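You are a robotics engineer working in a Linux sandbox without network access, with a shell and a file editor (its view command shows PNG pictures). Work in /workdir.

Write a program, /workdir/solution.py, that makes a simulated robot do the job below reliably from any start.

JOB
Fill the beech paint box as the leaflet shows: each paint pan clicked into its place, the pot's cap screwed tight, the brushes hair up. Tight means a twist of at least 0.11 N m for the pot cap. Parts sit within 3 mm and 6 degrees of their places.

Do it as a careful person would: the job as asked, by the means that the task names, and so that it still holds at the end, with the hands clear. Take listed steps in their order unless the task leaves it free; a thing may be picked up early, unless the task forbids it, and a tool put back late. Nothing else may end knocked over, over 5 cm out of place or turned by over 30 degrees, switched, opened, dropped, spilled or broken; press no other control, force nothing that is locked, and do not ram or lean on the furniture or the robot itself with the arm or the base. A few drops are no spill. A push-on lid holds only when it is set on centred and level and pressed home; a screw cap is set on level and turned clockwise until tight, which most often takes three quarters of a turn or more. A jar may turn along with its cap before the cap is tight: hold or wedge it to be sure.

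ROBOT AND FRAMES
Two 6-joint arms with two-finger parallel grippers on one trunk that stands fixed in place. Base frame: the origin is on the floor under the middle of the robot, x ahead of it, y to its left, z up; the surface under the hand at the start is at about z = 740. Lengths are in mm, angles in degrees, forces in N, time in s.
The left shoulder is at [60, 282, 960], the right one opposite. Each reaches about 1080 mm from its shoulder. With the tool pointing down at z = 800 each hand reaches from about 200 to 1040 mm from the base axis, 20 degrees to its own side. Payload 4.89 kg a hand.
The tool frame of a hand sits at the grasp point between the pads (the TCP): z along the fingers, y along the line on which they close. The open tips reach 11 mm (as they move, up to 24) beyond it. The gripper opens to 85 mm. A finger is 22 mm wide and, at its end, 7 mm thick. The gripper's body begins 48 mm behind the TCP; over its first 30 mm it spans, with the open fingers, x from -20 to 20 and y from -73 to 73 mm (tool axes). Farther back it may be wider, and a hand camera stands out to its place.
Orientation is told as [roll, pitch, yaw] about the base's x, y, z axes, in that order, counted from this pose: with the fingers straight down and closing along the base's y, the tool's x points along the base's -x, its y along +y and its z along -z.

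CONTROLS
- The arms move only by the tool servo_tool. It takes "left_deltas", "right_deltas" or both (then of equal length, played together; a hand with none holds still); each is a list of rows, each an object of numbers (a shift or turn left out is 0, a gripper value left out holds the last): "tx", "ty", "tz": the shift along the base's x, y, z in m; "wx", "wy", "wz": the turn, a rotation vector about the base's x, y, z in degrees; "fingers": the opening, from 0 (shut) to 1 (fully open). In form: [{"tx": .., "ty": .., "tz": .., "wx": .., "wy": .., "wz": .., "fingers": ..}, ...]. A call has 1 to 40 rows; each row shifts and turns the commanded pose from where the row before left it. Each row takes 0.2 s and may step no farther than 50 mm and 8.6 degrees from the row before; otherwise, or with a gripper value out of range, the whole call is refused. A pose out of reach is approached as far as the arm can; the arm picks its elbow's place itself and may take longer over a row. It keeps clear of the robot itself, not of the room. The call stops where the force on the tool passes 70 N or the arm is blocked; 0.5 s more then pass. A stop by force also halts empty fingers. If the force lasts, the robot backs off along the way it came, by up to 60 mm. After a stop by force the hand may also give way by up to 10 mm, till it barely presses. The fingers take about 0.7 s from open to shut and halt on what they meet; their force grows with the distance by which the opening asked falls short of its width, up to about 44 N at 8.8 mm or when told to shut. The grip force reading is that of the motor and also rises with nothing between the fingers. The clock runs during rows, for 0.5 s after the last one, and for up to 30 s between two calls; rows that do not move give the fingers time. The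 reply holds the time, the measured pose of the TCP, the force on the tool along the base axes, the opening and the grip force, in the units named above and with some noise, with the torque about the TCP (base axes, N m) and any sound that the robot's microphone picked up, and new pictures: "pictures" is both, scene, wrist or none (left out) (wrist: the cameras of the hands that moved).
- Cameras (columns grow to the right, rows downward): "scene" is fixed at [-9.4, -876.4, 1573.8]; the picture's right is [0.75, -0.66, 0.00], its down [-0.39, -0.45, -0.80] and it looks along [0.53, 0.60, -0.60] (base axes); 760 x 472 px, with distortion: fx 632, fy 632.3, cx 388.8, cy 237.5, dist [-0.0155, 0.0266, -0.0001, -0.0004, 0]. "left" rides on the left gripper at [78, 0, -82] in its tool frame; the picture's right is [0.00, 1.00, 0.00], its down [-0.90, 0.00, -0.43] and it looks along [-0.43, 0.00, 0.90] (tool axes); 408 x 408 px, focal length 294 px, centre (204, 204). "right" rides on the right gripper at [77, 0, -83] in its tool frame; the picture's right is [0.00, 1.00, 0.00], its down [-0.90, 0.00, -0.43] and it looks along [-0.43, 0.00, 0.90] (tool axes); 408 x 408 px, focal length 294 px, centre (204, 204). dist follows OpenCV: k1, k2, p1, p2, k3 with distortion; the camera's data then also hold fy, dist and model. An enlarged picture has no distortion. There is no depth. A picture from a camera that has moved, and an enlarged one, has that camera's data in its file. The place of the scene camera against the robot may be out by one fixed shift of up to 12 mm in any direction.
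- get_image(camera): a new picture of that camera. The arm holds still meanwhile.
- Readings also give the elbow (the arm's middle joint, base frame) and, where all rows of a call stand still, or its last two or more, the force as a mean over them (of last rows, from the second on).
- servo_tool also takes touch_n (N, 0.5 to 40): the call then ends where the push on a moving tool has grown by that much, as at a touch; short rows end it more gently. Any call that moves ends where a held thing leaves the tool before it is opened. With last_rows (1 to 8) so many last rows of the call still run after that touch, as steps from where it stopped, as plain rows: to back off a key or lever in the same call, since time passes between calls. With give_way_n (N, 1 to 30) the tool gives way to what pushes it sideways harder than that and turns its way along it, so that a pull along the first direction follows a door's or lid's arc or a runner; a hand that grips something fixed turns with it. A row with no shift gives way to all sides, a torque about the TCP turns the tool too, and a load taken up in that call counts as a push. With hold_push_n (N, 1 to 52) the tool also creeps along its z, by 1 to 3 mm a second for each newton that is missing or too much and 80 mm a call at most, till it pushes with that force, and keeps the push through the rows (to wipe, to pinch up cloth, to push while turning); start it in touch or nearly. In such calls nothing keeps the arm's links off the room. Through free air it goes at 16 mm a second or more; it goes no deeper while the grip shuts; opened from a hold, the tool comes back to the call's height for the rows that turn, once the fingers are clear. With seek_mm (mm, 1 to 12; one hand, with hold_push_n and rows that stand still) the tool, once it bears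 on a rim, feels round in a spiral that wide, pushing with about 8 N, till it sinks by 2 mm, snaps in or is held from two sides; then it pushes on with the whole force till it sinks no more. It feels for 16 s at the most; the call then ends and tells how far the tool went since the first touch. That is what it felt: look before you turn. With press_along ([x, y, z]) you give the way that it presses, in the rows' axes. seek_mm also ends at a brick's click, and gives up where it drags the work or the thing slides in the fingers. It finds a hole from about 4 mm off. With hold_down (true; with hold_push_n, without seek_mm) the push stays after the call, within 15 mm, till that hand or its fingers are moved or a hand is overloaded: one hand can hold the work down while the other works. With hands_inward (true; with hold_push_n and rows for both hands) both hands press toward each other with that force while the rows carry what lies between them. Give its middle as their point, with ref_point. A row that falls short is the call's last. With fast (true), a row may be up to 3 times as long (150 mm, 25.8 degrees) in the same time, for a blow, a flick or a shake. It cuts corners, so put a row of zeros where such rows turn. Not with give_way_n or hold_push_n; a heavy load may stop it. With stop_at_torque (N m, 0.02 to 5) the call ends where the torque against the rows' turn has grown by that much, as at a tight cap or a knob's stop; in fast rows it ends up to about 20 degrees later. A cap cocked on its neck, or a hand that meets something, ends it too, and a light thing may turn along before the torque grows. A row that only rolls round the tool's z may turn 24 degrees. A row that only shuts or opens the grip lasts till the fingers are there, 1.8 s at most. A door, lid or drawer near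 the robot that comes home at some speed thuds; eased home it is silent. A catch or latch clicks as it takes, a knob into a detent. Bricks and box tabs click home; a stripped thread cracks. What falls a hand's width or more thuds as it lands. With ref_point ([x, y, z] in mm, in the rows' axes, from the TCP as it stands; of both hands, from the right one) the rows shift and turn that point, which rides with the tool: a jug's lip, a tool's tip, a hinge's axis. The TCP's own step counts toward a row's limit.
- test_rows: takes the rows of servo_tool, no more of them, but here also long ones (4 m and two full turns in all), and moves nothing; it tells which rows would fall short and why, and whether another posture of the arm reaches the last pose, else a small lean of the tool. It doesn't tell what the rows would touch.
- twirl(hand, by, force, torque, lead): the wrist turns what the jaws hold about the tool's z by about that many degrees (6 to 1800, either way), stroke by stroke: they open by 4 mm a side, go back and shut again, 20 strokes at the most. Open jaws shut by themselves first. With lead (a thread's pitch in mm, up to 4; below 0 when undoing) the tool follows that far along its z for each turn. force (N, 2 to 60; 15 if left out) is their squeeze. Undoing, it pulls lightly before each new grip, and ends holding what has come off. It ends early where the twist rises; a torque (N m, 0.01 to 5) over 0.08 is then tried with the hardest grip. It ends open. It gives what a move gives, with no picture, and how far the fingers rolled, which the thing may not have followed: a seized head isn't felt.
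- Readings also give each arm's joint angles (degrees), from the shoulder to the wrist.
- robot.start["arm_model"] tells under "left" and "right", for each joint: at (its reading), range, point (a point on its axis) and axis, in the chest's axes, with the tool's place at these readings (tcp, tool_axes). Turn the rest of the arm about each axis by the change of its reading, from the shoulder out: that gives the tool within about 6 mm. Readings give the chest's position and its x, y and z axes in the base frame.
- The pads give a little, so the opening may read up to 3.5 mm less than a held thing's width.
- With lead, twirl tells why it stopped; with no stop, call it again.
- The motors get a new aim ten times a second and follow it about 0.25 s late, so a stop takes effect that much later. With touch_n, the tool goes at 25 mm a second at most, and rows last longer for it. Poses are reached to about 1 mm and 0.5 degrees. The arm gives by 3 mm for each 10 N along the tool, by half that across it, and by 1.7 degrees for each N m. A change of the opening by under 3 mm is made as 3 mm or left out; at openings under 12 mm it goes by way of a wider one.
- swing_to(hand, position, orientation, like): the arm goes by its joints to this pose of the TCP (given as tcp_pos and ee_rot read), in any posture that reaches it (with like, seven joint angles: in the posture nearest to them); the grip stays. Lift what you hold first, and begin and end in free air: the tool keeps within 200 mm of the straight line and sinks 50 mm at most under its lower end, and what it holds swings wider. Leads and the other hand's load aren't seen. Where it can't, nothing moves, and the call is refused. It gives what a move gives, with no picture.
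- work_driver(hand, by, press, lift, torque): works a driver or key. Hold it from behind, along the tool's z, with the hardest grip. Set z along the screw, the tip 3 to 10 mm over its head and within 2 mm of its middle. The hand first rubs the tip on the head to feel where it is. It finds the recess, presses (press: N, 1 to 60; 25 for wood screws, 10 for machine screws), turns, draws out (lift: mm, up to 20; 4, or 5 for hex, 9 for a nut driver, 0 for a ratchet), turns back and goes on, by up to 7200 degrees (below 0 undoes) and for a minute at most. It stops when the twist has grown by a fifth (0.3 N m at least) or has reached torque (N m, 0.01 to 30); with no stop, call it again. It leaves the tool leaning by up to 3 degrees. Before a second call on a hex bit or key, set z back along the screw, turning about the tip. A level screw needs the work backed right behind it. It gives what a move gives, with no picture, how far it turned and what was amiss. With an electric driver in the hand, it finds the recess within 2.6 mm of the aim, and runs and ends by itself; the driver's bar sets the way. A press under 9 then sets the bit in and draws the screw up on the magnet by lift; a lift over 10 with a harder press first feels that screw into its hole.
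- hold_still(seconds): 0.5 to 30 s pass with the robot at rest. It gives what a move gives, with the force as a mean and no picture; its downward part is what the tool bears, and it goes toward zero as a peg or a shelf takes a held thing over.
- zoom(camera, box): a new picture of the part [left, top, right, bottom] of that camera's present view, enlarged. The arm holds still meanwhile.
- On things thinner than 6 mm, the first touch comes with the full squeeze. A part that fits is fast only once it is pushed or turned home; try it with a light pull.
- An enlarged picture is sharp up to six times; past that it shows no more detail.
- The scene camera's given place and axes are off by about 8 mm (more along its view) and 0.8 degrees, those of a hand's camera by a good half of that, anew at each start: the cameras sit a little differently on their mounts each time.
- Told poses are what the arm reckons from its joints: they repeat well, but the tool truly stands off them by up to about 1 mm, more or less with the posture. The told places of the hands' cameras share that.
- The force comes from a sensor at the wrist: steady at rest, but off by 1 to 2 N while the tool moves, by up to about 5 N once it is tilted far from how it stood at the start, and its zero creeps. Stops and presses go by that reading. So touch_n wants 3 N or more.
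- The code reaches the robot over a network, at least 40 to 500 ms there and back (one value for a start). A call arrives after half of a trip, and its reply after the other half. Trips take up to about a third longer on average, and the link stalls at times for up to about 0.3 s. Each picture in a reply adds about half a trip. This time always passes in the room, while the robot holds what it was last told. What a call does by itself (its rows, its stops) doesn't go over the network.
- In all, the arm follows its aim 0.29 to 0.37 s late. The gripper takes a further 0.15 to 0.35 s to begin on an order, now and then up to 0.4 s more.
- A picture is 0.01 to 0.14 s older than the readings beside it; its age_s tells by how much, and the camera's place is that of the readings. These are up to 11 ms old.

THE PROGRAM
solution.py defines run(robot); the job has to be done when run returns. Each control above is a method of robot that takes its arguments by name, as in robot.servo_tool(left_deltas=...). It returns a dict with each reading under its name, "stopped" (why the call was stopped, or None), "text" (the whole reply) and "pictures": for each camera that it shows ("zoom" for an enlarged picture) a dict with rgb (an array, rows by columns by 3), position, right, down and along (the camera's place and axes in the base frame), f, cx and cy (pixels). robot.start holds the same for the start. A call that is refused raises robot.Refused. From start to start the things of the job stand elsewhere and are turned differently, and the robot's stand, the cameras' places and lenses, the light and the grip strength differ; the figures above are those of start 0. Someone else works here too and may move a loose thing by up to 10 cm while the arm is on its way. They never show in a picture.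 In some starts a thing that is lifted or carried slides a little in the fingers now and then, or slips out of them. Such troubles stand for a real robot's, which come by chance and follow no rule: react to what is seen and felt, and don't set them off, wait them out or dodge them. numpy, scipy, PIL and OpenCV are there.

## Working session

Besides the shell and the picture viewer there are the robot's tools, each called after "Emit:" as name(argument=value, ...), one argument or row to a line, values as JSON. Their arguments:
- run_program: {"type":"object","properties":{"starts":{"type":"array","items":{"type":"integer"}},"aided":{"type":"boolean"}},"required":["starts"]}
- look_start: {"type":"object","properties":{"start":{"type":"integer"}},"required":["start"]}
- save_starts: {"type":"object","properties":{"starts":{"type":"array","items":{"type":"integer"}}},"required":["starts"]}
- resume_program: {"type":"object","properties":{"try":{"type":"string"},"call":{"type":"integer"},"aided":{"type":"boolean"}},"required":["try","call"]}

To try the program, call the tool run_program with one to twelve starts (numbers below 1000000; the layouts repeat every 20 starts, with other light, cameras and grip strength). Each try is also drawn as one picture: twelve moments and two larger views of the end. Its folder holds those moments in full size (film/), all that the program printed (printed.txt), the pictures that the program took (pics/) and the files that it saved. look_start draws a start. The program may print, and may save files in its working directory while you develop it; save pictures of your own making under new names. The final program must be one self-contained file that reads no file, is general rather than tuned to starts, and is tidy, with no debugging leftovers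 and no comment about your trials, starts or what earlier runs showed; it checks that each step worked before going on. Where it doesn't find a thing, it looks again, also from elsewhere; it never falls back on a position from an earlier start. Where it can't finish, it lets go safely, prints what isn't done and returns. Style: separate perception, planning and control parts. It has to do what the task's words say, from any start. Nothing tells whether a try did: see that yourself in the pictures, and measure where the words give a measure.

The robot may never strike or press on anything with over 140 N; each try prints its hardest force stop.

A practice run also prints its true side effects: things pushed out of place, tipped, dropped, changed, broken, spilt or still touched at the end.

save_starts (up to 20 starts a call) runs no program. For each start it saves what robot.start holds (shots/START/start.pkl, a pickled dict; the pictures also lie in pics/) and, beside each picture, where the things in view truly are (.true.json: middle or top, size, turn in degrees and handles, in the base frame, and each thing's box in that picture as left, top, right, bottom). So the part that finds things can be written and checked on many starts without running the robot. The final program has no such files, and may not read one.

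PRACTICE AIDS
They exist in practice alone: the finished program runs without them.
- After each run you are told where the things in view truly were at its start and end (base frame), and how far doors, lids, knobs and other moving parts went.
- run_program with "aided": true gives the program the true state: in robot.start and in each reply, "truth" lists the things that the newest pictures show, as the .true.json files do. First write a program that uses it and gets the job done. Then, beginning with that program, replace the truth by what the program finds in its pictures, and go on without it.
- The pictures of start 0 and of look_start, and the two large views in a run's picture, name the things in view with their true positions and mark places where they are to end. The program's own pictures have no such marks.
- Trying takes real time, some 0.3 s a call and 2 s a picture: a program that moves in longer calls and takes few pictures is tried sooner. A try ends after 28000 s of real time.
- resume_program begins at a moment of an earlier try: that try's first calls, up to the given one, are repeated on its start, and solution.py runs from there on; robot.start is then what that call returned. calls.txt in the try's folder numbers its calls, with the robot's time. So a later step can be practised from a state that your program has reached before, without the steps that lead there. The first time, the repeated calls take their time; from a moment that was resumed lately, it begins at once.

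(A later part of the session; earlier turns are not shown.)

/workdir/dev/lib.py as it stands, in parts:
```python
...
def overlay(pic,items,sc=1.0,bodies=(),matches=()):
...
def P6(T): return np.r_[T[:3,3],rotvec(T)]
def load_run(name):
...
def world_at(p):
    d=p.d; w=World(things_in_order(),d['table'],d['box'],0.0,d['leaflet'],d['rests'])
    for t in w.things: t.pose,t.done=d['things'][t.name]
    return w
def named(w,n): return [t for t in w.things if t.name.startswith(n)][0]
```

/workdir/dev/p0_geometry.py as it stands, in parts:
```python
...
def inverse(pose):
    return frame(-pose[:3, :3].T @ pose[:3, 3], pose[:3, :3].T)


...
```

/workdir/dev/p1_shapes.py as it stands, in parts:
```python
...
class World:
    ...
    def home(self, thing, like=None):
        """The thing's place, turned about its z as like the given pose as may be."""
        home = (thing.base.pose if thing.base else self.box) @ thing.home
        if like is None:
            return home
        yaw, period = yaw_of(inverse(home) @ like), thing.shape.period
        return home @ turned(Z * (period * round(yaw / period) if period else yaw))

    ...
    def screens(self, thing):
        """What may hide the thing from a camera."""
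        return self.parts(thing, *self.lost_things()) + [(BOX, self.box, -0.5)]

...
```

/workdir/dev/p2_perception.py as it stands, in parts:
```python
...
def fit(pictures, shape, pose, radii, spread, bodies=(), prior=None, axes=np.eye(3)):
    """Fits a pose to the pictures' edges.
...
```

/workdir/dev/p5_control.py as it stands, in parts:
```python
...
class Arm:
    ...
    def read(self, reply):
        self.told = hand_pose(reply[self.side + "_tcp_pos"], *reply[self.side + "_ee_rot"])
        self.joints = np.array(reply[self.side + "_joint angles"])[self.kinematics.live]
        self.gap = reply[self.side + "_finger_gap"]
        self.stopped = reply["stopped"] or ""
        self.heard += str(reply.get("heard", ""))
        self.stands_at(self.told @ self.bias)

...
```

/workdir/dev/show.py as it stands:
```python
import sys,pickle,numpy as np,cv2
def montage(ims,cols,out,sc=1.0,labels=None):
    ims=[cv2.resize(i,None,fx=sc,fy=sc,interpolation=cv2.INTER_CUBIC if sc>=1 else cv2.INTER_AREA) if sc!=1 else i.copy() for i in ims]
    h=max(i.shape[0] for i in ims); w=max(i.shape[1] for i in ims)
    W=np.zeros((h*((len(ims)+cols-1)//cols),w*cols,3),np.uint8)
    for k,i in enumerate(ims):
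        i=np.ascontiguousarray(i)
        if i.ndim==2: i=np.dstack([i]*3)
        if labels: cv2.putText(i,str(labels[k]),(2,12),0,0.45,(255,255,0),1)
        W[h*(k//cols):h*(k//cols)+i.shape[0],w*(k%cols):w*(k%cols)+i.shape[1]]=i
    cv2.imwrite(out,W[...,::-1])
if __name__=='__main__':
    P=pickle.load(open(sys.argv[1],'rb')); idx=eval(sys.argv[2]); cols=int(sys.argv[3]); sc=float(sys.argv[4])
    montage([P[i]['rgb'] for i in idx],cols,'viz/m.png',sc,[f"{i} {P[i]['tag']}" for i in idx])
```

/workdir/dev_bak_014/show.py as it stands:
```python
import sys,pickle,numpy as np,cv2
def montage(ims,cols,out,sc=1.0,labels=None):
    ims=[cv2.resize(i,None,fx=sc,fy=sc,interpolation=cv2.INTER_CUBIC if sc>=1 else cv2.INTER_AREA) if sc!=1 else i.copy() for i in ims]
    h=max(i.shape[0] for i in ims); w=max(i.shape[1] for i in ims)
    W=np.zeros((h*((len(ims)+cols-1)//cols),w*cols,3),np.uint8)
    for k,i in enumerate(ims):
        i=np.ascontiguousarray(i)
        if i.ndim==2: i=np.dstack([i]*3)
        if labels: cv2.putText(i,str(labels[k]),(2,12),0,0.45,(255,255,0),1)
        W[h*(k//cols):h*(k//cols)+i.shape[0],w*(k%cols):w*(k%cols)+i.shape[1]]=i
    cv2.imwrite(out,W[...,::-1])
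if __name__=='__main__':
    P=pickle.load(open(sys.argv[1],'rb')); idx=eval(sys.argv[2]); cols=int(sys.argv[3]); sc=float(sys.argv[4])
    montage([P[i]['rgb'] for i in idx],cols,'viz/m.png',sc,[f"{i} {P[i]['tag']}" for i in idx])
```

```bash
cd /workdir; cat dev/p5*.py
```

```text
# ======================================================================================
# Control
# ======================================================================================

class Trouble(Exception):
    """A step did not work out; it may be tried again."""
    weight = 1


class Missing(Trouble):
    """A search has found nothing, which leaves little hope for the next one."""
    weight = 4


def lose(thing, reason):
    """Marks the thing as one that has to be looked for, and gives the trouble to raise."""
    thing.lost = True
    return Trouble(reason)


def insist(action, tries=3):
    """Does the action, and again if it ends in trouble; the last trouble is passed on."""
    for _ in range(tries - 1):
        try:
            return action()
        except Trouble as trouble:
            print(f"Trying again, as {trouble}.")
    return action()


class Arm:
    """One arm with its gripper and camera."""

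    def __init__(self, robot, side):
        self.robot, self.side = robot, side
        self.kinematics = Kinematics(robot.start, side)
        self.bias = frame()     # from the told pose to the one that the camera's place implies
        self.busy = True        # not parked
        self.neighbour = []     # the other arm, parked
        self.barred = []        # poses that it failed to get to
        self.table = None       # the table's height as this arm reckons it
        self.thing = None       # what it holds,
        self.held = None        # that thing's pose in the tool frame,
        self.source = None      # and where it was taken from
        self.heard = ""
        self.read(robot.start)
        picture = robot.start["pictures"][side]
        self.eye = Eye(inverse(self.pose) @ camera_pose(picture))
        self.wide = Picture(picture, self.eye, self.gap)

    def read(self, reply):
        self.told = hand_pose(reply[self.side + "_tcp_pos"], *reply[self.side + "_ee_rot"])
        self.joints = np.array(reply[self.side + "_joint angles"])[self.kinematics.live]
        self.gap = reply[self.side + "_finger_gap"]
        self.stopped = reply["stopped"] or ""
        self.heard += str(reply.get("heard", ""))
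        self.stands_at(self.told @ self.bias)

    def stands_at(self, pose):
        self.pose = pose
        if self.thing:
            self.thing.pose = pose @ self.held

    def hold(self, thing, pose):
        self.thing, self.held, thing.pose = thing, inverse(self.pose) @ pose, pose

    @property
    def load(self):
        """Points on what it holds, in the tool frame."""
        return apply(self.held, skin_of(self.thing.shape.corners, 12)) if self.thing else None

    def send(self, rows, **options):
        gap, thing = self.gap, self.thing
        try:
            self.read(self.robot.servo_tool(**{self.side + "_deltas": rows}, **options))
        except self.robot.Refused as refusal:
            raise Trouble(f"a move was refused ({refusal})") from refusal
        if thing and ("left the tool" in self.stopped or self.gap < gap - 4):
            brief(self, 'slip')
            self.thing, thing.pose = None, thing.shape.lowered(thing.pose, self.table)
            raise lose(thing, "it slipped out of the fingers")

    def play(self, poses, gap=None, **options):
        """Sends the tool through the poses, until something stops it."""
        rows = []
        for before, after in zip([self.pose, *poses], poses):
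            step = np.r_[(after[:3, 3] - before[:3, 3]) / 1000, rotvec(after @ inverse(before))]
            rows.append(dict(zip(("tx", "ty", "tz", "wx", "wy", "wz"), map(float, step))))
        if gap is not None:
            rows[len(rows) // 3]["fingers"] = float(gap / OPEN)
        for start in range(0, len(rows), 40):
            self.send(rows[start:start + 40], **options)
            if self.stopped:
                break

    def move(self, poses, gap=None):
        """Goes through the poses; if it doesn't get to the last one, it comes back."""
        path = [self.pose, *poses]
        self.play(poses, gap)
        if not alike(self.pose, path[-1], 8, 4):
            brief(self, 'missed'); log(self.joints, [l for l in self.reply['text'].splitlines() if 'reach' in l])
            self.barred.append(path[-1])
            passed = path[int(np.argmin([norm(pose[:3, 3] - self.pose[:3, 3]) + 5 * norm(
                rotvec(pose @ inverse(self.pose))) for pose in path]))::-1]
            self.play(line(self.pose, passed[0]) + passed[1:])
            raise Trouble("the arm did not get where it was sent")

    def go(self, pose):
        self.move(line(self.pose, pose, LOADED_STEP))

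    def rise(self, height):
        self.go(shifted(self.pose, Z * height))

    def feel(self, pose, force=4.0, step=4.0):
        """Goes slowly toward the pose; tells whether it met something."""
        self.play(line(self.pose, pose, step), touch_n=force)
        return bool(self.stopped)

    def feel_down(self, depth, force=4.0, step=3.0):
        return self.feel(shifted(self.pose, -Z * depth), force, step)

    def feel_round(self):
        """Lets a held thing that bears on a rim feel round for its seat."""
        self.send([{}] * 3, hold_push_n=8, seek_mm=2, press_along=[0, 0, -1])

    def push_down(self, force):
        """Pushes with that force for a moment, and then draws back."""
        self.send([{}] * 8, hold_push_n=force)
        brief(self, 'pressed')
        self.send([{"tz": 0.04}])

    def fingers(self, gap):
        self.send([{"fingers": float(gap / OPEN)}])

    def let_go(self):
        self.thing = None
        self.fingers(self.gap + 9)
        self.go(self.pose @ frame(-Z * HOVER))

    def look(self, point=None, width=None):
        """A picture of the whole view, or of a field of that width around the point."""
        size = self.wide.size
        middle, half = size / 2, size[0] / 2
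        if point is not None:
            local = apply(inverse(self.pose @ self.eye.mount @ self.eye.error), point)
            half = np.clip(self.wide.focus * width / 2 / local[2], half / 6, half)
            middle = np.clip(middle + self.wide.focus * local[:2] / local[2], half, size - half)
        box = [float(edge) for edge in (*(middle - half), *(middle + half))]
        picture = Picture(self.robot.zoom(camera=self.side, box=box)["pictures"]["zoom"],
                          self.eye, self.gap)
        self.bias = inverse(self.told) @ picture.tool
        self.stands_at(picture.tool)
        return picture


class Mover:
    """Takes the arms from place to place without touching anything."""

    def __init__(self, world, arms):
        self.world, self.arms = world, arms
        for arm in arms:
            arm.neighbour = parked_bodies(self.other(arm))

    def other(self, arm):
        return self.arms[arm is self.arms[0]]

    def busy_first(self):
        return sorted(self.arms, key=lambda arm: not arm.busy)

    def travel(self, arm, pose, gap=None):
        other = self.other(arm)
        bodies = self.world.obstacles(arm.thing) + arm_bodies(
            other.kinematics, other.joints, other.gap, 25.0)
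        path = plan_path(self.world, arm.kinematics, arm.pose, arm.joints, pose,
                         max(gap or 0, arm.gap), bodies, arm.load)
        if path is None:
            log('no path', arm.side, P6(arm.pose), arm.joints, P6(pose))
            arm.barred.append(pose)
            raise Trouble("there is no clear way for the arm")
        arm.busy = True
        arm.move(path, gap)

    def park(self, arm):
        if arm.busy:
            self.travel(arm, parking_pose(arm.side))
            arm.busy = False

    def send(self, arm, pose, gap=None):
        """Gets the other arm out of the way, and this one to the pose."""
        self.park(self.other(arm))
        self.travel(arm, pose, gap)

    def tour(self, arm, poses):
        """Takes the open hand to each of the poses that it can get to, and halts there."""
        for pose in poses:
            try:
                self.send(arm, pose, OPEN)
            except Trouble:
                continue
            yield pose


class Scout:
    """Moves the cameras about to learn where everything is."""

    def __init__(self, world, mover):
        self.world, self.mover, self.arms = world, mover, mover.arms
        self.sweeps = 0

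    def sweep(self):
        """Takes each arm in turn over its half of the table, with a picture from each stop."""
        self.sweeps += 1
        for arm in self.mover.busy_first():
            poses = overview_poses(arm.side, self.sweeps // 3 % 2)
            if apart(poses[-1], arm.pose) < apart(poses[0], arm.pose):
                poses.reverse()
            for _ in self.mover.tour(arm, poses):
                yield arm, arm.look()

    def survey(self):
        """Finds the box and the leaflet, calibrates both cameras and takes stock."""
        world, pictures = self.world, []
        for arm in self.arms:
            arm.go(hand_pose((*arm.pose[:2, 3], max(1045, arm.pose[2, 3]))))
        for _ in range(4):
            pictures += [picture for _, picture in self.sweep()]
            for arm in self.arms:
                arm.eye.table_tint = table_tint(
                    [picture for picture in (arm.wide, *pictures) if picture.eye is arm.eye])
            world.box = find_box(pictures, world.table)
            world.leaflet = find_leaflet(pictures, world.table)
            if world.box is not None and world.leaflet is not None:
                break
        else:
            raise Trouble("the paint box or its leaflet is not to be seen")
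        for arm in self.mover.busy_first():
            insist(partial(self.calibrate, arm))
        world.table = np.mean([arm.table for arm in self.arms])
        leaflet = find_leaflet(pictures, world.table)
        world.leaflet = world.leaflet if leaflet is None else leaflet
        self.take_stock()

    def view_box(self, arm):
        """Fits the box to what the arm sees from afar; None if it is not about where it was."""
        world, wide = self.world, arm.look()
        pose = box_from_afar(wide, world)
        pictures = [wide] + [arm.look(apply(pose, (x, 0, BOARD_TOP)), 190) for x in (-55, 55)]
        result = fit(pictures, BOX, pose, (1.5, 0.8, 0.5), (15, 15, 5, 1, 1, 4), world.parts())
        result.tolerance = 0.6
        log('view_box', round(result.support, 2), P6(inverse(world.box) @ result.pose))
        if result.support > 0.65 and tilt_of(result.pose) < 0.6 * arm.eye.doubt + 0.3:
            return result
        return None

    def views_of_box(self, arm, count):
        """Fits of the box from up to that many sides; it is sought anew if it has been moved."""
        world = self.world
        for attempt in range(3):
            poses = calibration_viewpoints(world, arm, count + attempt)
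            results = [self.view_box(arm) for _ in self.mover.tour(arm, poses)]
            results = [result for result in results if result]
            if len(results) > 0.6 * count:
                world.move_box(level((*results[-1].pose[:2, 3], world.table),
                                     yaw_of(results[-1].pose)))
                return results
            box = find_box([picture for _, picture in self.sweep()], world.table)
            if box is not None:
                world.move_box(box)
        raise Trouble("the paint box is not to be seen")

    def check_box(self):
        self.views_of_box(self.mover.busy_first()[0], 1)

    def calibrate(self, arm):
        """Learns the camera's true mounting from views of the box, and its height by a touch."""
        world, results = self.world, self.views_of_box(arm, 5)
        views = [agreed_matches(result) for result in results]
        box, disagreement = calibrate(arm.eye, views, world.box, 3.0)
        log('calibrated', arm.side, round(disagreement, 1), P6(box), P6(arm.eye.error))
        if disagreement > 4:
            arm.eye.error, arm.eye.scale = frame(), 1.0
            raise Trouble("the views of the box do not agree")
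        world.box = level(box[:3, 3], yaw_of(box))
        touched = level((*box[:2, 3], self.touch_board(arm)), yaw_of(box))
        if abs(touched[2, 3] - box[2, 3]) < 5:
            world.box = calibrate(arm.eye, views, touched, 0.4)[0]
        arm.table, arm.eye.doubt = world.box[2, 3], 1.5
        arm.eye.middle = finger_middle([result.matches[0].picture for result in results])
        log('touched', touched[2, 3], P6(world.box), P6(arm.eye.error), 'middle', arm.eye.middle)

    def touch_board(self, arm):
        """The table's height, from a touch of the shut fingers on the box's bare wood."""
        world, options = self.world, []
        spot = apply(world.box, (47, -8, BOARD_TOP + tip_reach(0) + 40))
        for pose in [hand_pose(spot, yaw=yaw) for yaw in range(-150, 151, 30)]:
            found = reachable(world, arm, shifted(pose, -20 * Z), 0, world.obstacles(), HOVER)
            if found:
                options.append((abs(found[0] - arm.joints).max(), pose))
        if not options:
            return world.box[2, 3]
        self.mover.send(arm, min(options, key=first)[1], 0)
        arm.look()
        arm.feel_down(48, step=4)
        height = arm.pose[2, 3] - tip_reach(0) - BOARD_TOP
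        arm.rise(HOVER)
        return height

    def notice(self, arm, picture, things, bodies):
        """Zooms in on whatever in the picture the bodies don't explain, to see what it is."""
        found, shapes = [], [shape for shape in RESTING_UPS if not shape.slender]

        def keep(candidates):
            found.extend([seen for seen in candidates
                          if seen.quality > 0.42 and assign([seen], things)][:1])

        for brush in [thing for thing in things if thing.shape.slender]:
            for middle, yaw in long_patches(picture, brush.tint, arm.table + BRUSH_HEIGHT, bodies):
                keep([recognise_brush(arm.look(middle, 200), brush, middle, yaw)])
        bodies = bodies + [seen.body for seen in found]
        for spot, size in strange_spots(picture, arm.table, bodies):
            if size < 90 and all(norm(seen.shape.middle(seen.pose) - spot) > 14 for seen in found):
                keep(recognise(arm.look(spot, 100), spot, shapes, arm.table))
        return found

    def take_stock(self):
        """Sweeps the table for all the things that are not yet in the box."""
        wanted, found = [thing for thing in self.world.things if not thing.done], []
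        for thing in wanted:
            thing.lost = True
        for arm, picture in self.sweep():
            bodies = self.world.known_bodies() + [seen.body for seen in found]
            found += self.notice(arm, picture, wanted, bodies)
            if len(assign(found, wanted)) == len(wanted):
                break
        for thing, seen in assign(found, wanted):
            thing.pose, thing.lost = seen.pose, thing.shape.slender
            log('stock', thing.name, round(seen.quality, 2), round(colour_gap(seen.tint, thing.tint), 1), thing.shape.middle(seen.pose))
        for thing in wanted:
            if thing.shape.slender and thing.pose is not None:
                self.examine(thing, thing.shape.middle(thing.pose), 20)

    def examine(self, thing, middle, reach):
        """Looks for the thing from three sides, within the reach of the point."""
        width = 2 * (reach + thing.shape.radius) + 20
        arm, poses = stereo_viewpoints(self.world, self.arms, middle, max(280, 1.1 * width))
        pictures = [arm.look(middle, width) for _ in self.mover.tour(arm, poses)]
        pose = locate(pictures, self.world, thing, middle, reach) if len(pictures) > 1 else None
        if pose is not None and reach > 20:
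            thing.pose = pose
            self.examine(thing, thing.shape.middle(pose), 20)
        elif pose is not None:
            self.world.record(thing, pose)

    def likely_places(self, thing):
        """Points with a reach around them: its last place, strange spots, and the box."""
        world, shape = self.world, thing.shape
        if thing.pose is not None:
            last = shape.middle(thing.pose)
            if world.near_home(thing):
                yield shape.middle(world.home(thing)), 20
            yield np.array([*last[:2], world.table + 18]), 105
        for arm, picture in self.sweep():
            for spot, size in strange_spots(picture, arm.table, world.known_bodies()):
                if 0.8 * shape.radius < size < 2.5 * shape.radius + 25:
                    yield spot, 60 if shape.slender else 20
        for x in (-60, 60):
            yield apply(world.box, (x, 0, BOARD_TOP)), 105

    def find(self, thing):
        """Looks for a thing that has been moved or dropped, or was not seen so far."""
        for middle, reach in self.likely_places(thing):
            log('find', thing.name, middle, reach)
            self.examine(thing, middle, reach)
            if not thing.lost:
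                return
        raise Missing("it is nowhere to be seen")

    def inspect(self, things):
        """Looks at the box from three sides; a thing that isn't in its place is done no more."""
        world, pictures = self.world, []
        for result in self.views_of_box(self.mover.busy_first()[0], 3):
            for matches in result.matches:
                matches.picture.told = world.box @ inverse(result.pose) @ matches.picture.told
                pictures.append(matches.picture)
        poses = {thing: pose_at_home(pictures, world, thing) for thing in things}
        right = [thing for thing, pose in poses.items()
                 if pose is not None and world.at_home(thing, pose)]
        for thing, pose in poses.items():
            if not any(thing in (each, each.base) for each in right):
                thing.done, thing.fast, thing.lost = False, False, True
                if pose is not None and world.in_hole(thing, pose):
                    world.record(thing, pose)
```

```bash
cd /workdir; cat dev/p6*.py; cat dev/debug.py
```

```text
class Gauge:
    """Measures from close by: the thing to be taken, the thing held, and its place in the box."""

    def __init__(self, world):
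        self.world = world
        self.support = 0.0      # how well the held thing's fit was borne out when it was taken

    def lying(self, arm, thing):
        """Measures the thing, which has to lie about where it was seen."""
        shape, pose = thing.shape, thing.pose
        if abs(shape.lowest(pose) - arm.table) < 2.5:
            pose = shape.lowered(pose, arm.table)
        middle = shape.middle(pose)
        poses = [swivelled(pose, middle, Z * turn * 80 / shape.radius)
                 for turn in (0, -1, 1, -2, 2)]
        picture = arm.look(middle, 2 * shape.radius + 30)
        upright = tilt_of(pose) < 1 or shape.slender
        spread = (5, 5, 0.5, 0.3, 0.3, 6) if upright else (5, 5, 1, 3, 3, 6)
        seen = sighting(picture, shape, poses, 7, spread, self.world.screens(thing), 0.5)
        log('lying', thing.name, round(seen.quality, 2), P6(inverse(pose) @ seen.pose))
        if seen.quality < 0.4 or not has_its_colour([picture], self.world, thing, seen.pose):
            raise lose(thing, "it is not where it was")
        thing.pose = seen.pose if upright else shape.settled(seen.pose)

    def close_up(self, arm):
        """A picture of the held thing, and its fit there; it can only lie off along the pads."""
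        shape, pose = arm.thing.shape, arm.thing.pose
        picture = arm.look(shape.middle(pose), 2 * shape.radius + 35)
        closing, screens = arm.pose[:3, 1], self.world.screens(arm.thing)
        up = pose[:3, :3] @ arm.source[2, :3]
        return picture, fit(
            [picture], shape, search(picture, shape, [arm.thing.pose], 4, 0.35, screens)[1],
            (0.7, 0.5, 0.35), (3, 0.01, 0.02, 0.01, 0.1, 0.01), screens, arm.thing.pose,
            np.c_[np.cross(closing, up), closing, up])

    def grip(self, arm, thing, grasp):
        """Measures the thing, now centred between the pads, while it still lies on its support."""
        closing = arm.pose[:3, 1]
        pose = swivelled(thing.pose, grasp[:3, 3], turn_between(grasp[:3, 1], closing))
        arm.source = shifted(pose, closing * (
            (arm.pose[:3, 3] - grasp[:3, 3]) @ closing + arm.eye.middle))
        arm.hold(thing, arm.source)
        _, result = self.close_up(arm)
        log('grip', round(result.support, 2), round(result.length), P6(inverse(thing.pose) @ result.pose), P6(inverse(arm.pose) @ result.pose))
        self.support = result.support
        if result.support > 0.3:
            arm.hold(thing, result.pose)

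    def box(self, arm, pictures):
        """Measures the box, which has to stand about where it was seen."""
        world = self.world

        def fitted(pose):
            result = fit(pictures, BOX, pose, (2, 1, 0.5), (10, 10, 0.8, 0.15, 0.15, 4),
                         world.parts(), level((*pose[:2, 3], arm.table), yaw_of(pose)))
            return replace(result, tolerance=0.8)

        seen = fitted(world.box)
        if seen.support < 0.85:
            poses = [world.box @ turned(Z * yaw) for yaw in (0, -2, 2, -4, 4)]
            pose = search(pictures[0], BOX, poses, 12, 1.5, world.parts())[1]
            seen = max(seen, fitted(pose), key=attrgetter("support"))
        log('box', round(seen.support, 2), round(seen.length), P6(inverse(world.box) @ seen.pose))
        if seen.support < 0.68:
            world.box_doubt = 110.0
            raise Trouble("the box is not where it was")
        world.move_box(seen.pose)

    def over_seat(self, arm, trusting):
        """Measures the box, and checks that the held thing still sits in the fingers as it did."""
        shape, (near, result) = arm.thing.shape, self.close_up(arm)
        slide = norm(shape.middle(result.pose) - shape.middle(arm.thing.pose))
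        log('load', round(result.support, 2), round(slide, 2), P6(inverse(arm.thing.pose) @ result.pose))
        self.box(arm, [arm.look(), near])
        if not trusting and (slide > (2.0 if shape.slender else 0.8)
                             or result.support < 0.65 * self.support):
            raise Trouble("it slid in the fingers")

    def seated(self, arm, thing):
        """Measures the thing in its place, where it has to be."""
        world, shape, home = self.world, thing.shape, self.world.home(thing, thing.pose)
        result = fit([arm.look(shape.middle(home), 2 * shape.radius + 25)], shape, home,
                     (1.5, 1, 0.7), (3, 3, 0.3, 1, 1, 2), world.screens(thing))
        log('seated', round(result.support, 2), round(result.length), P6(inverse(home) @ result.pose), np.array(world.off_home(thing, result.pose)))
        top = Z * shape.size[2]
        thing.pose = shifted(home, (apply(result.pose, top) - apply(home, top)) * [1, 1, 0])
        if result.support < 0.5 or not world.on_seat(thing, result.pose):
            raise lose(thing, "it does not sit in its place")


class Handler:
    """Takes things up, puts them in their places and fastens them."""

    def __init__(self, world, mover):
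        self.world, self.mover, self.gauge = world, mover, Gauge(world)

    def planner(self, thing):
        return Planner(self.world, self.mover.arms, thing)

    def height(self, thing):
        return self.world.off_home(thing, thing.pose)[1]

    def advance(self, thing, afresh):
        """Takes the thing into its place, or a step nearer to it."""
        arm = None
        if self.world.in_hole(thing, thing.pose):
            self.straighten(thing)
        elif not self.world.on_seat(thing, thing.pose):
            thing.fast = False
            transfer = self.approach(thing, partial(Planner.carry, afresh=afresh))
            if not transfer.width:
                self.drag(thing, transfer)
                return
            arm = self.take(thing, transfer)
            arm.rise(HOVER)
            if not transfer.home:
                self.set_down(arm, transfer.goal)
                return
            self.put_home(arm, transfer.goal, trusting=afresh)
        elif thing.shape is CAP and not thing.fast:
            arm = self.take(thing, self.approach(thing, Planner.regrip))
            self.screw(arm)
            arm.let_go()
        if thing.shape is PAN and not thing.fast:
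            arm = self.press(thing)
        if arm and not thing.shape.slender:
            self.gauge.seated(arm, thing)
        thing.done = True

    def approach(self, thing, plan):
        """Brings a hand over the thing as planned, and measures the thing from there."""
        for _ in range(4):
            transfer, expected = plan(self.planner(thing)), thing.pose
            if transfer is None:
                raise lose(thing, "no hand can get at it")
            log('plan', thing.name, transfer.arm.side, transfer.home, P6(transfer.hold), round(transfer.width), thing.shape.middle(transfer.goal))
            self.mover.send(transfer.arm, shifted(expected @ transfer.hold, Z * HOVER),
                            transfer.opening if transfer.width else 0)
            self.gauge.lying(transfer.arm, thing)
            if apart(expected, thing.pose) < 3:
                return transfer
        raise lose(thing, "it does not keep its place")

    def drag(self, thing, transfer):
        """Draws the thing along under the shut fingers; afterwards it has to be looked for."""
        arm, way = transfer.arm, (transfer.goal - thing.pose)[:3, 3]
        arm.feel_down(HOVER + 30, step=5)
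        brief(arm, 'drag from')
        arm.play(line(arm.pose, shifted(arm.pose, way), 4), hold_push_n=3)
        brief(arm, 'drag to')
        arm.rise(HOVER)
        thing.pose, thing.lost = transfer.goal, True

    def take(self, thing, transfer):
        """Shuts the fingers on the thing; if that fails, the hand comes up again."""
        arm, shape, grasp = transfer.arm, thing.shape, thing.pose @ transfer.hold
        arm.go(shifted(grasp, Z * (HOVER - 10)))
        if arm.feel(grasp, step=5):
            brief(arm, 'met')
            arm.barred.append(grasp)
            arm.go(shifted(grasp, Z * HOVER))
            raise lose(thing, "the fingers met something")
        arm.fingers(0)
        brief(arm, 'gripped')
        narrower = transfer.width - arm.gap
        on_its_side = shape is ERASER and transfer.width < 20 and 2.6 < narrower < 5
        if -2 < narrower < 4.5 and not on_its_side:
            self.gauge.grip(arm, thing, grasp)
            return arm
        arm.fingers(transfer.opening)
        arm.rise(HOVER)
        if on_its_side:
            thing.pose = shape.lowered(swivelled(
                thing.pose, shape.middle(thing.pose), thing.pose[:3, 0] * 90), arm.table)
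            raise Trouble("it lies on its side")
        raise lose(thing, "the fingers did not get hold of it")

    def set_down(self, arm, pose):
        """Sets the held thing down at this pose."""
        thing = arm.thing
        self.mover.send(arm, shifted(pose @ inverse(arm.held), Z * HOVER))
        self.lower_and_let_go(arm)
        thing.lost = abs(thing.pose[2, 3] - pose[2, 3]) > 6
        thing.pose = shifted(pose, (thing.pose - pose)[:3, 3] * [1, 1, 0])

    def lower_and_let_go(self, arm):
        arm.feel_down(arm.thing.shape.lowest(arm.thing.pose) - self.world.table + 8, step=4)
        brief(arm, 'set down')
        arm.let_go()

    def put_back(self, arm):
        """Frees the hand: the thing goes back where it came from or, failing that, straight down."""
        world, thing = self.world, arm.thing
        try:
            if thing.base and world.on_seat(thing, thing.pose):
                arm.let_go()
            else:
                arm.rise(max(0, HOVER - self.height(thing)))
                self.set_down(arm, self.planner(thing).put_back(arm))
        except Trouble:
            thing.lost = True
            if arm.thing:
                self.lower_and_let_go(arm)

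    def line_up(self, arm, trusting):
        """Brings the held thing to a little above its seat, always from straight above."""
        world, thing = self.world, arm.thing
        for _ in range(3):
            goal = shifted(world.home(thing, thing.pose), Z * (thing.depth + 4))
            pose = goal @ inverse(arm.held)
            if norm(rotvec(pose @ inverse(arm.pose))) < 0.7:
                pose = shifted(arm.pose, (goal - thing.pose)[:3, 3])
            above = shifted(pose, 6 * Z)
            arm.move(line(arm.pose, above, LOADED_STEP) + [above] + line(above, pose, 3))
            self.gauge.over_seat(arm, trusting)
            miss = inverse(world.home(thing, thing.pose)) @ thing.pose
            log('miss', P6(miss))
            if norm(miss[:2, 3]) < (0.7 if thing.shape.slender else 0.45) \
                    and norm(rotvec(miss)) < 1.5:
                return

    def insert(self, arm, trusting):
        """Lowers the held thing into its seat; on the rim, it feels round for the way in."""
        thing = arm.thing
        for _ in range(3):
            self.line_up(arm, trusting)
            arm.feel_down(thing.depth + 12)
            brief(arm, f'touch at {self.height(thing):.1f} {(inverse(self.world.home(thing, thing.pose)) @ thing.pose)[:2, 3]}')
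            if self.height(thing) > thing.entered:
                arm.feel_down(thing.depth + 12, force=10)
                brief(arm, f'firmer {self.height(thing):.1f}')
            if self.height(thing) > thing.depth - 1.2 and self.height(thing) > thing.entered:
                arm.feel_round()
                brief(arm, f'sought {self.height(thing):.1f}')
            if self.height(thing) < thing.entered:
                return
            arm.rise(thing.depth + 8 - self.height(thing))
        raise Trouble("it does not go in")

    def put_home(self, arm, goal, trusting):
        thing = arm.thing
        self.mover.send(arm, shifted(goal @ inverse(arm.held), Z * HOVER))
        self.gauge.over_seat(arm, trusting)
        arm.heard = ""
        self.insert(arm, trusting)
        if thing.shape is PAN:
            if "snap" not in arm.heard:
                arm.feel_down(25, 24, 2)
                brief(arm, f'press {self.height(thing):.1f}')
            thing.fast = "snap" in arm.heard
        if thing.shape is CAP:
            self.screw(arm)
        arm.let_go()

    def straighten(self, brush):
        """Shuts the fingers for a moment on a brush that leans in its hole."""
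        if self.world.on_seat(brush, brush.pose):
            return
        transfer = self.planner(brush).righting()
        if transfer is None:
            raise Trouble("no hand can get at it")
        arm = transfer.arm
        log('righting', arm.side, P6(transfer.hold), brush.pose[:3, 2], (transfer.goal @ transfer.hold)[:3, 1])
        self.mover.send(arm, transfer.goal @ transfer.hold @ frame(-Z * HOVER), 30)
        self.gauge.box(arm, [arm.look()])
        if not arm.feel(self.world.home(brush) @ transfer.hold @ frame(-Y * arm.eye.middle)):
            arm.fingers(0)
            brief(arm, 'righted')
        arm.let_go()
        brush.pose = self.world.home(brush)

    def press(self, pan):
        """Presses a pan that lies in its slot home with the shut fingers."""
        arm = self.approach(pan, Planner.press).arm
        arm.heard = ""
        for _ in range(2):
            if "snap" not in arm.heard:
                arm.feel_down(HOVER + 14, step=5)
                brief(arm, 'on top')
                arm.push_down(50)
        arm.rise(HOVER - 15)
        pan.fast = True
        return arm

    def screw(self, arm):
        """Turns the held cap clockwise, stroke by stroke, until it is down and tight."""
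        cap = arm.thing
        for _ in range(8):
            if self.twist(arm, free_roll(self.world, arm, cap, -6), 6, 0.12):
                if self.height(cap) > 2.2:
                    self.twist(arm, free_roll(self.world, arm, cap, 6)[:30], 4, 0.5)
                    continue
                if self.twist(arm, free_roll(self.world, arm, cap, -1.5)[:14], 12, 0.2):
                    cap.fast = True
                    return
            self.change_grip(arm)
        raise lose(cap, "it does not get tight")

    def twist(self, arm, poses, push, torque):
        """Turns through the poses under a push; tells whether the twist grew to the torque."""
        arm.play(poses, hold_push_n=push, stop_at_torque=torque)
        brief(arm, f'stroke {len(poses)} j6 {arm.joints[5]:.0f} h {self.height(arm.thing):.1f}')
        return bool(poses) and "torque" in arm.stopped

    def change_grip(self, arm):
        """Opens the fingers, turns the hand back as far as it goes and takes the cap again."""
        cap, pose, gap = arm.thing, arm.pose, arm.gap
        arm.thing = None
        arm.fingers(gap + 9)
        arm.rise(4)
        arm.move(free_roll(self.world, arm, cap, 8))
        arm.rise(pose[2, 3] - arm.pose[2, 3])
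        arm.fingers(0)
        brief(arm, 'regripped')
        if abs(arm.gap - gap) > 3:
            arm.fingers(gap + 9)
            arm.rise(HOVER)
            raise lose(cap, "the fingers did not get hold of it")
        arm.hold(cap, cap.pose)


class Job:
    """The leaflet's steps in their order, each checked and, if need be, tried again."""

    def __init__(self, robot):
        self.world = World(things_in_order())
        self.mover = Mover(self.world, [Arm(robot, side) for side in ("left", "right")])
        self.scout, self.handler = Scout(self.world, self.mover), Handler(self.world, self.mover)

    def free_hands(self):
        for arm in self.mover.arms:
            if arm.thing:
                self.handler.put_back(arm)

    def fill_in(self, thing):
        """Works on the thing until it is in its place; after each trouble it looks again."""
        troubles, shaken = 0, False
        for arm in self.mover.arms:
            arm.barred.clear()
        for _ in range(16):
            try:
                if shaken:
                    self.free_hands()
                    self.scout.check_box()
                    if troubles % 4 == 0:
                        self.scout.take_stock()
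                    thing.lost = thing.lost or troubles > 1
                if thing.lost:
                    self.scout.find(thing)
                afresh, shaken = shaken and troubles % 3 == 0, False
                self.handler.advance(thing, afresh)
                if thing.done and thing.shape.slender:
                    self.scout.inspect([thing])
            except Trouble as trouble:
                print(f"The {thing.name}: {trouble}.")
                log('TROUBLE', thing.name, trouble)
                troubles, shaken = troubles + trouble.weight, True
            if thing.done or troubles > 9:
                break
        insist(self.free_hands)

    def fill_box(self):
        insist(self.scout.survey)
        for _ in range(3):
            for thing in self.world.things:
                TAG[0] = thing.name
                if not thing.done and (thing.base is None or thing.base.done):
                    self.fill_in(thing)
            insist(partial(self.scout.inspect, [thing for thing in self.world.things if thing.done]))
            if all(thing.done for thing in self.world.things):
                break

    def finish(self):
        try:
            insist(self.free_hands)
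            for arm in self.mover.busy_first():
                insist(partial(self.mover.park, arm))
        except Trouble as trouble:
            print(f"The hands could not be parked, as {trouble}.")
        undone = [thing.name for thing in self.world.things if not thing.done]
        print("Not done: " + ", ".join(undone) if undone else "The paint box is filled.")


def run(robot):
    job = Job(robot)
    try:
        job.fill_box()
    except Trouble as trouble:
        print(f"Stopped, as {trouble}.")
    finally:
        job.finish()


# ---- development only ----
import pickle as _pk, time as _tm, traceback as _tb
np.set_printoptions(precision=2,suppress=True,linewidth=200)
PICS=[]; TAG=['']; TRUTH=[None]
def P6(T): return np.r_[T[:3,3],rotvec(T)]
_look=Arm.look
def _look2(self,point=None,width=None):
    p=_look(self,point,width); p.index=len(PICS); w=WORLD[0]
    PICS.append(dict(rgb=p.rgb.astype(np.uint8),told=p.told,f=p.told_focus,centre=p.centre,gap=p.gap,side=self.side,mount=self.eye.mount,error=self.eye.error,scale=self.eye.scale,doubt=self.eye.doubt,middle=self.eye.middle,tt=self.eye.table_tint,truth=TRUTH[0],tag=TAG[0],tcp=self.pose,point=point,width=width,held=self.held,source=self.source,thing=self.thing and self.thing.name,box=w.box,table=w.table,leaflet=w.leaflet,rests=dict(w.brush_rests),things={t.name:(t.pose,t.done) for t in w.things}))
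    return p
Arm.look=_look2
WORLD=[]
_winit=World.__init__
def _winit2(self,*a,**k): _winit(self,*a,**k); WORLD[:]=[self]
World.__init__=_winit2
CLOCK=[0,None,0]
_read=Arm.read
def _read2(self,reply):
    _read(self,reply); CLOCK[0]=reply['clock']; CLOCK[1]=reply; self.reply=reply
Arm.read=_read2
_LOG=open('log.txt','w')
def log(*a):
    print(f'[{CLOCK[0]:.0f}s p{len(PICS)}]',*a,file=_LOG,flush=True)
def brief(arm,tag=''):
    r=arm.reply; s=arm.side
    log(tag,r[s+'_tcp_pos'],r[s+'_ee_rot'],'F',r[s+'_wrist_force'],'M',r[s+'_moment'],'gap',r[s+'_finger_gap'],r[s+'_grip_force'],'|',(r['stopped'] or '')[:70],r.get('heard',''))
def dump():
    w=WORLD[0]
    _pk.dump(dict(pics=PICS,box=w.box,leaflet=w.leaflet,table=w.table,things={t.name:t.pose for t in w.things}),open('data.pkl','wb'))
_run=run
def run(robot):
    try: MAIN(robot)
    except Exception: _tb.print_exc()
    finally: dump(); print('cpu',_tm.process_time(),'clock',CLOCK[0],'pics',len(PICS))
MAIN=_run
CALLS=[0]; CHECK={}
class _Count:
    def __init__(s,r): s.r=r; s.start=r.start; s.Refused=r.Refused
    def __getattr__(s,n):
        f=getattr(s.r,n)
        def g(**k):
            CALLS[0]+=1; r=f(**k); TRUTH[0]=r.get('truth'); return r
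        return g
def checkpoint(job,tag):
    w=job.world
    CHECK[CALLS[0]]=dict(tag=tag,box=w.box,table=w.table,leaflet=w.leaflet,rests=dict(w.brush_rests),things={t.name:(t.pose,t.done,t.fast,t.lost) for t in w.things},
        arms=[dict(mount=a.eye.mount,error=a.eye.error,scale=a.eye.scale,doubt=a.eye.doubt,middle=a.eye.middle,tt=a.eye.table_tint,bias=a.bias,busy=a.busy,table=a.table,kin=dict(a.kinematics.__dict__),wide=dict(rgb=np.zeros((408,408,3),np.uint8),position=a.wide.told[:3,3],right=a.wide.told[:3,0],down=a.wide.told[:3,1],along=a.wide.told[:3,2],f=a.wide.told_focus,cx=204,cy=204)) for a in job.mover.arms])
    _pk.dump(CHECK,open('check.pkl','wb')); log('checkpoint',CALLS[0],tag)
_fill=Job.fill_in
def _fill2(self,thing): checkpoint(self,thing.name); _fill(self,thing)
Job.fill_in=_fill2
_insp=Scout.inspect
def _insp2(self,things):
    if len(things)>1: TAG[0]='inspect'; checkpoint(self,'inspect')
    return _insp(self,things)
Scout.inspect=_insp2
def restore(robot,c):
    job=Job.__new__(Job); w=job.world=World(things_in_order(),c['table'],c['box'],0.0,c['leaflet'],c['rests']); arms=[]
    for t in w.things: t.pose,t.done,t.fast,t.lost=c['things'][t.name]
    for side,d in zip(('left','right'),c['arms']):
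        a=Arm.__new__(Arm); a.robot=robot; a.side=side; a.kinematics=Kinematics.__new__(Kinematics); a.kinematics.__dict__.update(d['kin'])
        a.bias,a.busy,a.table=d['bias'],d['busy'],d['table']; a.thing=a.held=a.source=None; a.heard=''; a.barred=[]
        a.eye=Eye(d['mount'],d['error'],d['scale'],d['doubt'],d['middle'],d['tt']); a.read(robot.start); a.wide=Picture(d['wide'],a.eye,85); arms.append(a)
    job.mover=Mover(w,arms); job.scout=Scout(w,job.mover); job.handler=Handler(w,job.mover); job.scout.survey=lambda:None
    return job
def named(w,n): return [t for t in w.things if t.name.startswith(n)][0]
MAIN=lambda robot:_run(_Count(robot))
def true_name(t): return {'eraser':'block eraser','dish':'mixing dish','pot':'square water pot','cap':'pot cap'}.get(t.name,t.name.replace(' pan',' paint pan').replace(' brush',' paintbrush'))
_exam=Scout.examine
def _exam2(self,thing,middle,reach):
    _exam(self,thing,middle,reach)
    for x in TRUTH[0] or []:
        if x['name']==true_name(thing): log('   true',x['centre'],'tilt',x.get('tilt'),'in box',apply(inverse(self.world.box),x['centre']).round(),'lost' if thing.lost else '')
Scout.examine=_exam2
```

```bash
cd /workdir; cat dev/lib.py; cat dev/t54.py; cat dev/t60.py; ls runs | tail -30; grep -n "seated" runs/022*/log.txt | awk '$4<0.6' 
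```

```text
import sys,glob,pickle,time,json,re
sys.path.insert(0,'/workdir/dev')
for _f in sorted(glob.glob('/workdir/dev/p[0-9]_*.py')): exec(compile(open(_f).read(),_f,'exec'))
from show import montage
TAG=['']
VERBOSE=[True]
def log(*a):
    if VERBOSE[0]: print(*a)
def brief(*a): pass
np.set_printoptions(precision=3,suppress=True,linewidth=190)
def overlay(pic,items,sc=1.0,bodies=(),matches=()):
    im=cv2.resize(pic.rgb.astype(np.uint8),None,fx=sc,fy=sc,interpolation=cv2.INTER_CUBIC)
    for shape,pose in items:
        _,px,n,l=visible_edges(pic,shape,pose,[pic.hand,*bodies])
        for u in ((px+.5)*sc-.5).round().astype(int): cv2.circle(im,tuple(map(int,u)),1,(255,0,0),-1) if sc>1.3 else cv2.line(im,tuple(map(int,u)),tuple(map(int,u)),(255,0,0))
    for m in matches:
        if m.picture is pic:
            for u,w in zip(((m.pixels+.5)*sc-.5).round().astype(int),m.weights):
                if w>0: cv2.line(im,tuple(map(int,u)),tuple(map(int,u)),(0,255,0))
    return im
def told_mount(start,side):
    T=frame(start[side+'_tcp_pos'],Rotation.from_euler('xyz',start[side+'_ee_rot'],degrees=True).as_matrix()@FINGERS_DOWN)
    return inverse(T)@camera_pose(start['pictures'][side])
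def load_start(s): return pickle.load(open(f'/workdir/shots/{s%20}/start.pkl','rb'))
def truths(s):
    out={}
    for f in glob.glob(f'/workdir/shots/{s%20}/pics/*.true.json'):
        d=json.load(open(f)); d=d if isinstance(d,list) else d.get('things',d)
        for t in d: out[t['name']]=t
    return out
def P6(T): return np.r_[T[:3,3],rotvec(T)]
def load_run(name):
    D=pickle.load(open(f'/workdir/runs/{name}/data.pkl','rb')); out=[]
    class Lazy:
        def __len__(s): return len(D['pics'])
        def __getitem__(s,i): return [one(d) for d in D['pics'][i]] if isinstance(i,slice) else cached(i)
    cached=lru_cache(12)(lambda i:one(D['pics'][i]))
    def one(d):
        T=d['told']; e=Eye(d['mount'],d['error'],d['scale'],d['doubt'],d.get('middle',0),d.get('tt',(0.07,0,4.9)))
        p=Picture(dict(rgb=d['rgb'],position=T[:3,3],right=T[:3,0],down=T[:3,1],along=T[:3,2],f=d['f'],cx=d['centre'][0]+.5,cy=d['centre'][1]+.5),e,d['gap'])
        p.d=d; p.tag=d['tag']; return p
    return D,Lazy()
SH={t.name:t.shape for t in things_in_order()}

def world_at(p):
    d=p.d; w=World(things_in_order(),d['table'],d['box'],0.0,d['leaflet'],d['rests'])
    for t in w.things: t.pose,t.done=d['things'][t.name]
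    return w
def named(w,n): return [t for t in w.things if t.name.startswith(n)][0]
exec(open('/workdir/dev/lib.py').read())
ims=[]
for run,name,n in eval(sys.argv[1]):
    D,P=load_run(run); idx=[n-3,n-2,n-1,n]; w=world_at(P[n]); t=named(w,name); pose=t.pose; mid=t.shape.middle(pose)
    ev,pose=judge([P[i] for i in idx[:3]],w,t,pose,.7*np.array([2.5,1.7,1.2,.8])); print(ev,t.shape.middle(pose))
    for i in idx:
        sc=400/(2.4*t.shape.radius*P[i].density(mid))
        im=overlay(P[i],[(t.shape,pose)],sc); u=P[i].project(mid)*sc; ims.append(cv2.getRectSubPix(im,(400,400),tuple(map(float,u))))
cv2.imwrite('/workdir/viz/m.png',np.vstack([np.hstack(ims[k:k+4]) for k in range(0,len(ims),4)])[...,::-1])
# shifted box: is there a plan for every thing?
import sys
_a=sys.argv; sys.argv=['x','[]']; exec(open('/workdir/dev/t11.py').read()); sys.argv=_a
def gap_to_leaflet(w): return w.distances(apply(w.box,skin_of(block(both(125),both(76.5),(15,16)),10)),[(LEAFLET,w.leaflet,0.)],200).min()
for s in range(20):
    w,_=mk(s); pts=apply(w.box,rectangle(both(125),both(76.5),0)); print(s,round(apply(inverse(w.leaflet),pts)[:,0].max()),round(yaw_of(w.box)),end='; ')
print()
for s in eval(sys.argv[1]):
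  for gap in eval(sys.argv[2]):
    w,arms=mk(s,0); pts=apply(w.box,rectangle(both(125),both(76.5),0)); g=-apply(inverse(w.leaflet),pts)[:,0].max()
    if g-gap>100: continue
    w.box=shifted(w.box,X*(g-gap)); bad=[]
    for t in w.things: t.pose=None
    for t in w.things:
        ok=False
        for place in ([430,-330,740],[430,350,740]):
          for yaw in (0,90):
            if not ok:
                t.pose=t.shape.resting(X,[*place[:2],751.5],yaw) if t.shape.slender else level(place,yaw)
                pl=Planner(w,arms,t); ok=any(pl.homeward(t.pose,PLAIN_STYLES)) or any(pl.homeward(t.pose,LEANING_STYLES))
        t.pose=w.home(t); t.done=True
        if t.shape is CAP and ok:
            tr=Planner(w,arms,t).regrip(); a=tr.arm; a.pose=t.pose@tr.hold; a.joints=a.kinematics.solve(a.pose); a.gap=34
            n=len(free_roll(w,a,t,-6))+len(free_roll(w,a,t,6)); 
            if n<20: bad.append(f'roll{n*6}')
            a.pose=parking_pose(a.side); a.joints=a.kinematics.solve(a.pose)
        if not ok: bad.append(t.name)
    print(s,'gap',gap,'shift',round(g-gap),'yaw',round(yaw_of(w.box)),bad,flush=True)
013_start0
013_start1
013_start2
014_start0
014_start1
014_start2
014_start3
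015_start0
015_start3
016_start10
016_start11
016_start12
016_start13
016_start14
016_start15
017_start13
018_start13
019_start0
020_start13
021_start4
021_start5
021_start6
022_start11
022_start16
022_start17
022_start18
022_start19
022_start7
022_start8
022_start9
runs/022_start11/log.txt:444:[1242s p288] seated 0.37 180 [ 0.53  1.25 -0.    0.1  -0.01 -0.03] [ 1.34 -0.    0.1 ]
runs/022_start18/log.txt:379:[1038s p252] seated 0.28 201 [ 0.24 -0.73 -0.    0.08  0.04 -0.03] [ 0.78 -0.    0.09]
runs/022_start8/log.txt:292:[664s p204] seated 0.34 282 [ 0.57  0.29 -0.    0.24 -0.   -0.08] [ 0.6  -0.    0.25]
```

```bash
cd /workdir; cat > dev/t61.py <<'E'
exec(open('/workdir/dev/lib.py').read())
ims=[]
for run,name,n in [('022_start11','cap',287),('022_start18','cap',251),('022_start8','pot',203)]:
    D,P=load_run(run); p=P[n]; w=world_at(p); print(p.tag); t=named(w,p.tag); shape=t.shape; home=w.home(t,t.pose)
    r=fit([p],shape,home,(1.5,1,.7),(3,3,.3,1,1,2),w.screens(t)); print(r.support,P6(inverse(home)@r.pose))
    ims.append(cv2.resize(p.rgb.astype(np.uint8),(500,500))); ims.append(cv2.resize(overlay(p,[(shape,r.pose)],500/p.rgb.shape[0],w.screens(t),r.matches),(500,500)))
cv2.imwrite('/workdir/viz/m.png',np.vstack([np.hstack(ims[0::2]),np.hstack(ims[1::2])])[...,::-1])
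E
OMP_NUM_THREADS=1 python3 dev/t61.py; for f in runs/02[12]*/log.txt; do awk '/checkpoint/{n=$5} /seated/{if(n=="pot"||n=="cap"||n=="dish"||n=="eraser") printf "%s:%s ", n,$4} END{print ""}' $f; done
```

```text
cap
0.3378309545981109 [ 0.262  0.892  0.01  -0.024  0.003 -0.023]
cap
0.2646476361455139 [ 0.174 -0.657 -0.004  0.009 -0.004 -0.035]
pot
0.335976409619827 [ 0.571  0.29  -0.001  0.24  -0.002 -0.084]
eraser:0.9 dish:0.93 pot:0.83 cap:0.18 
eraser:0.9 dish:0.93 pot:0.85 cap:0.83 
eraser:0.9 dish:0.94 pot:0.87 
dish:0.94 pot:0.91 cap:0.37 
eraser:0.9 dish:0.93 pot:0.93 cap:0.78 

eraser:0.9 dish:0.92 pot:0.89 cap:0.28 
eraser:0.89 dish:0.94 pot:0.93 cap:0.8 
eraser:0.91 dish:0.95 pot:0.94 cap:0.73 
eraser:0.9 dish:0.94 pot:0.34 cap:0.84 
eraser:0.89 dish:0.91 pot:0.9 cap:0.81 
```

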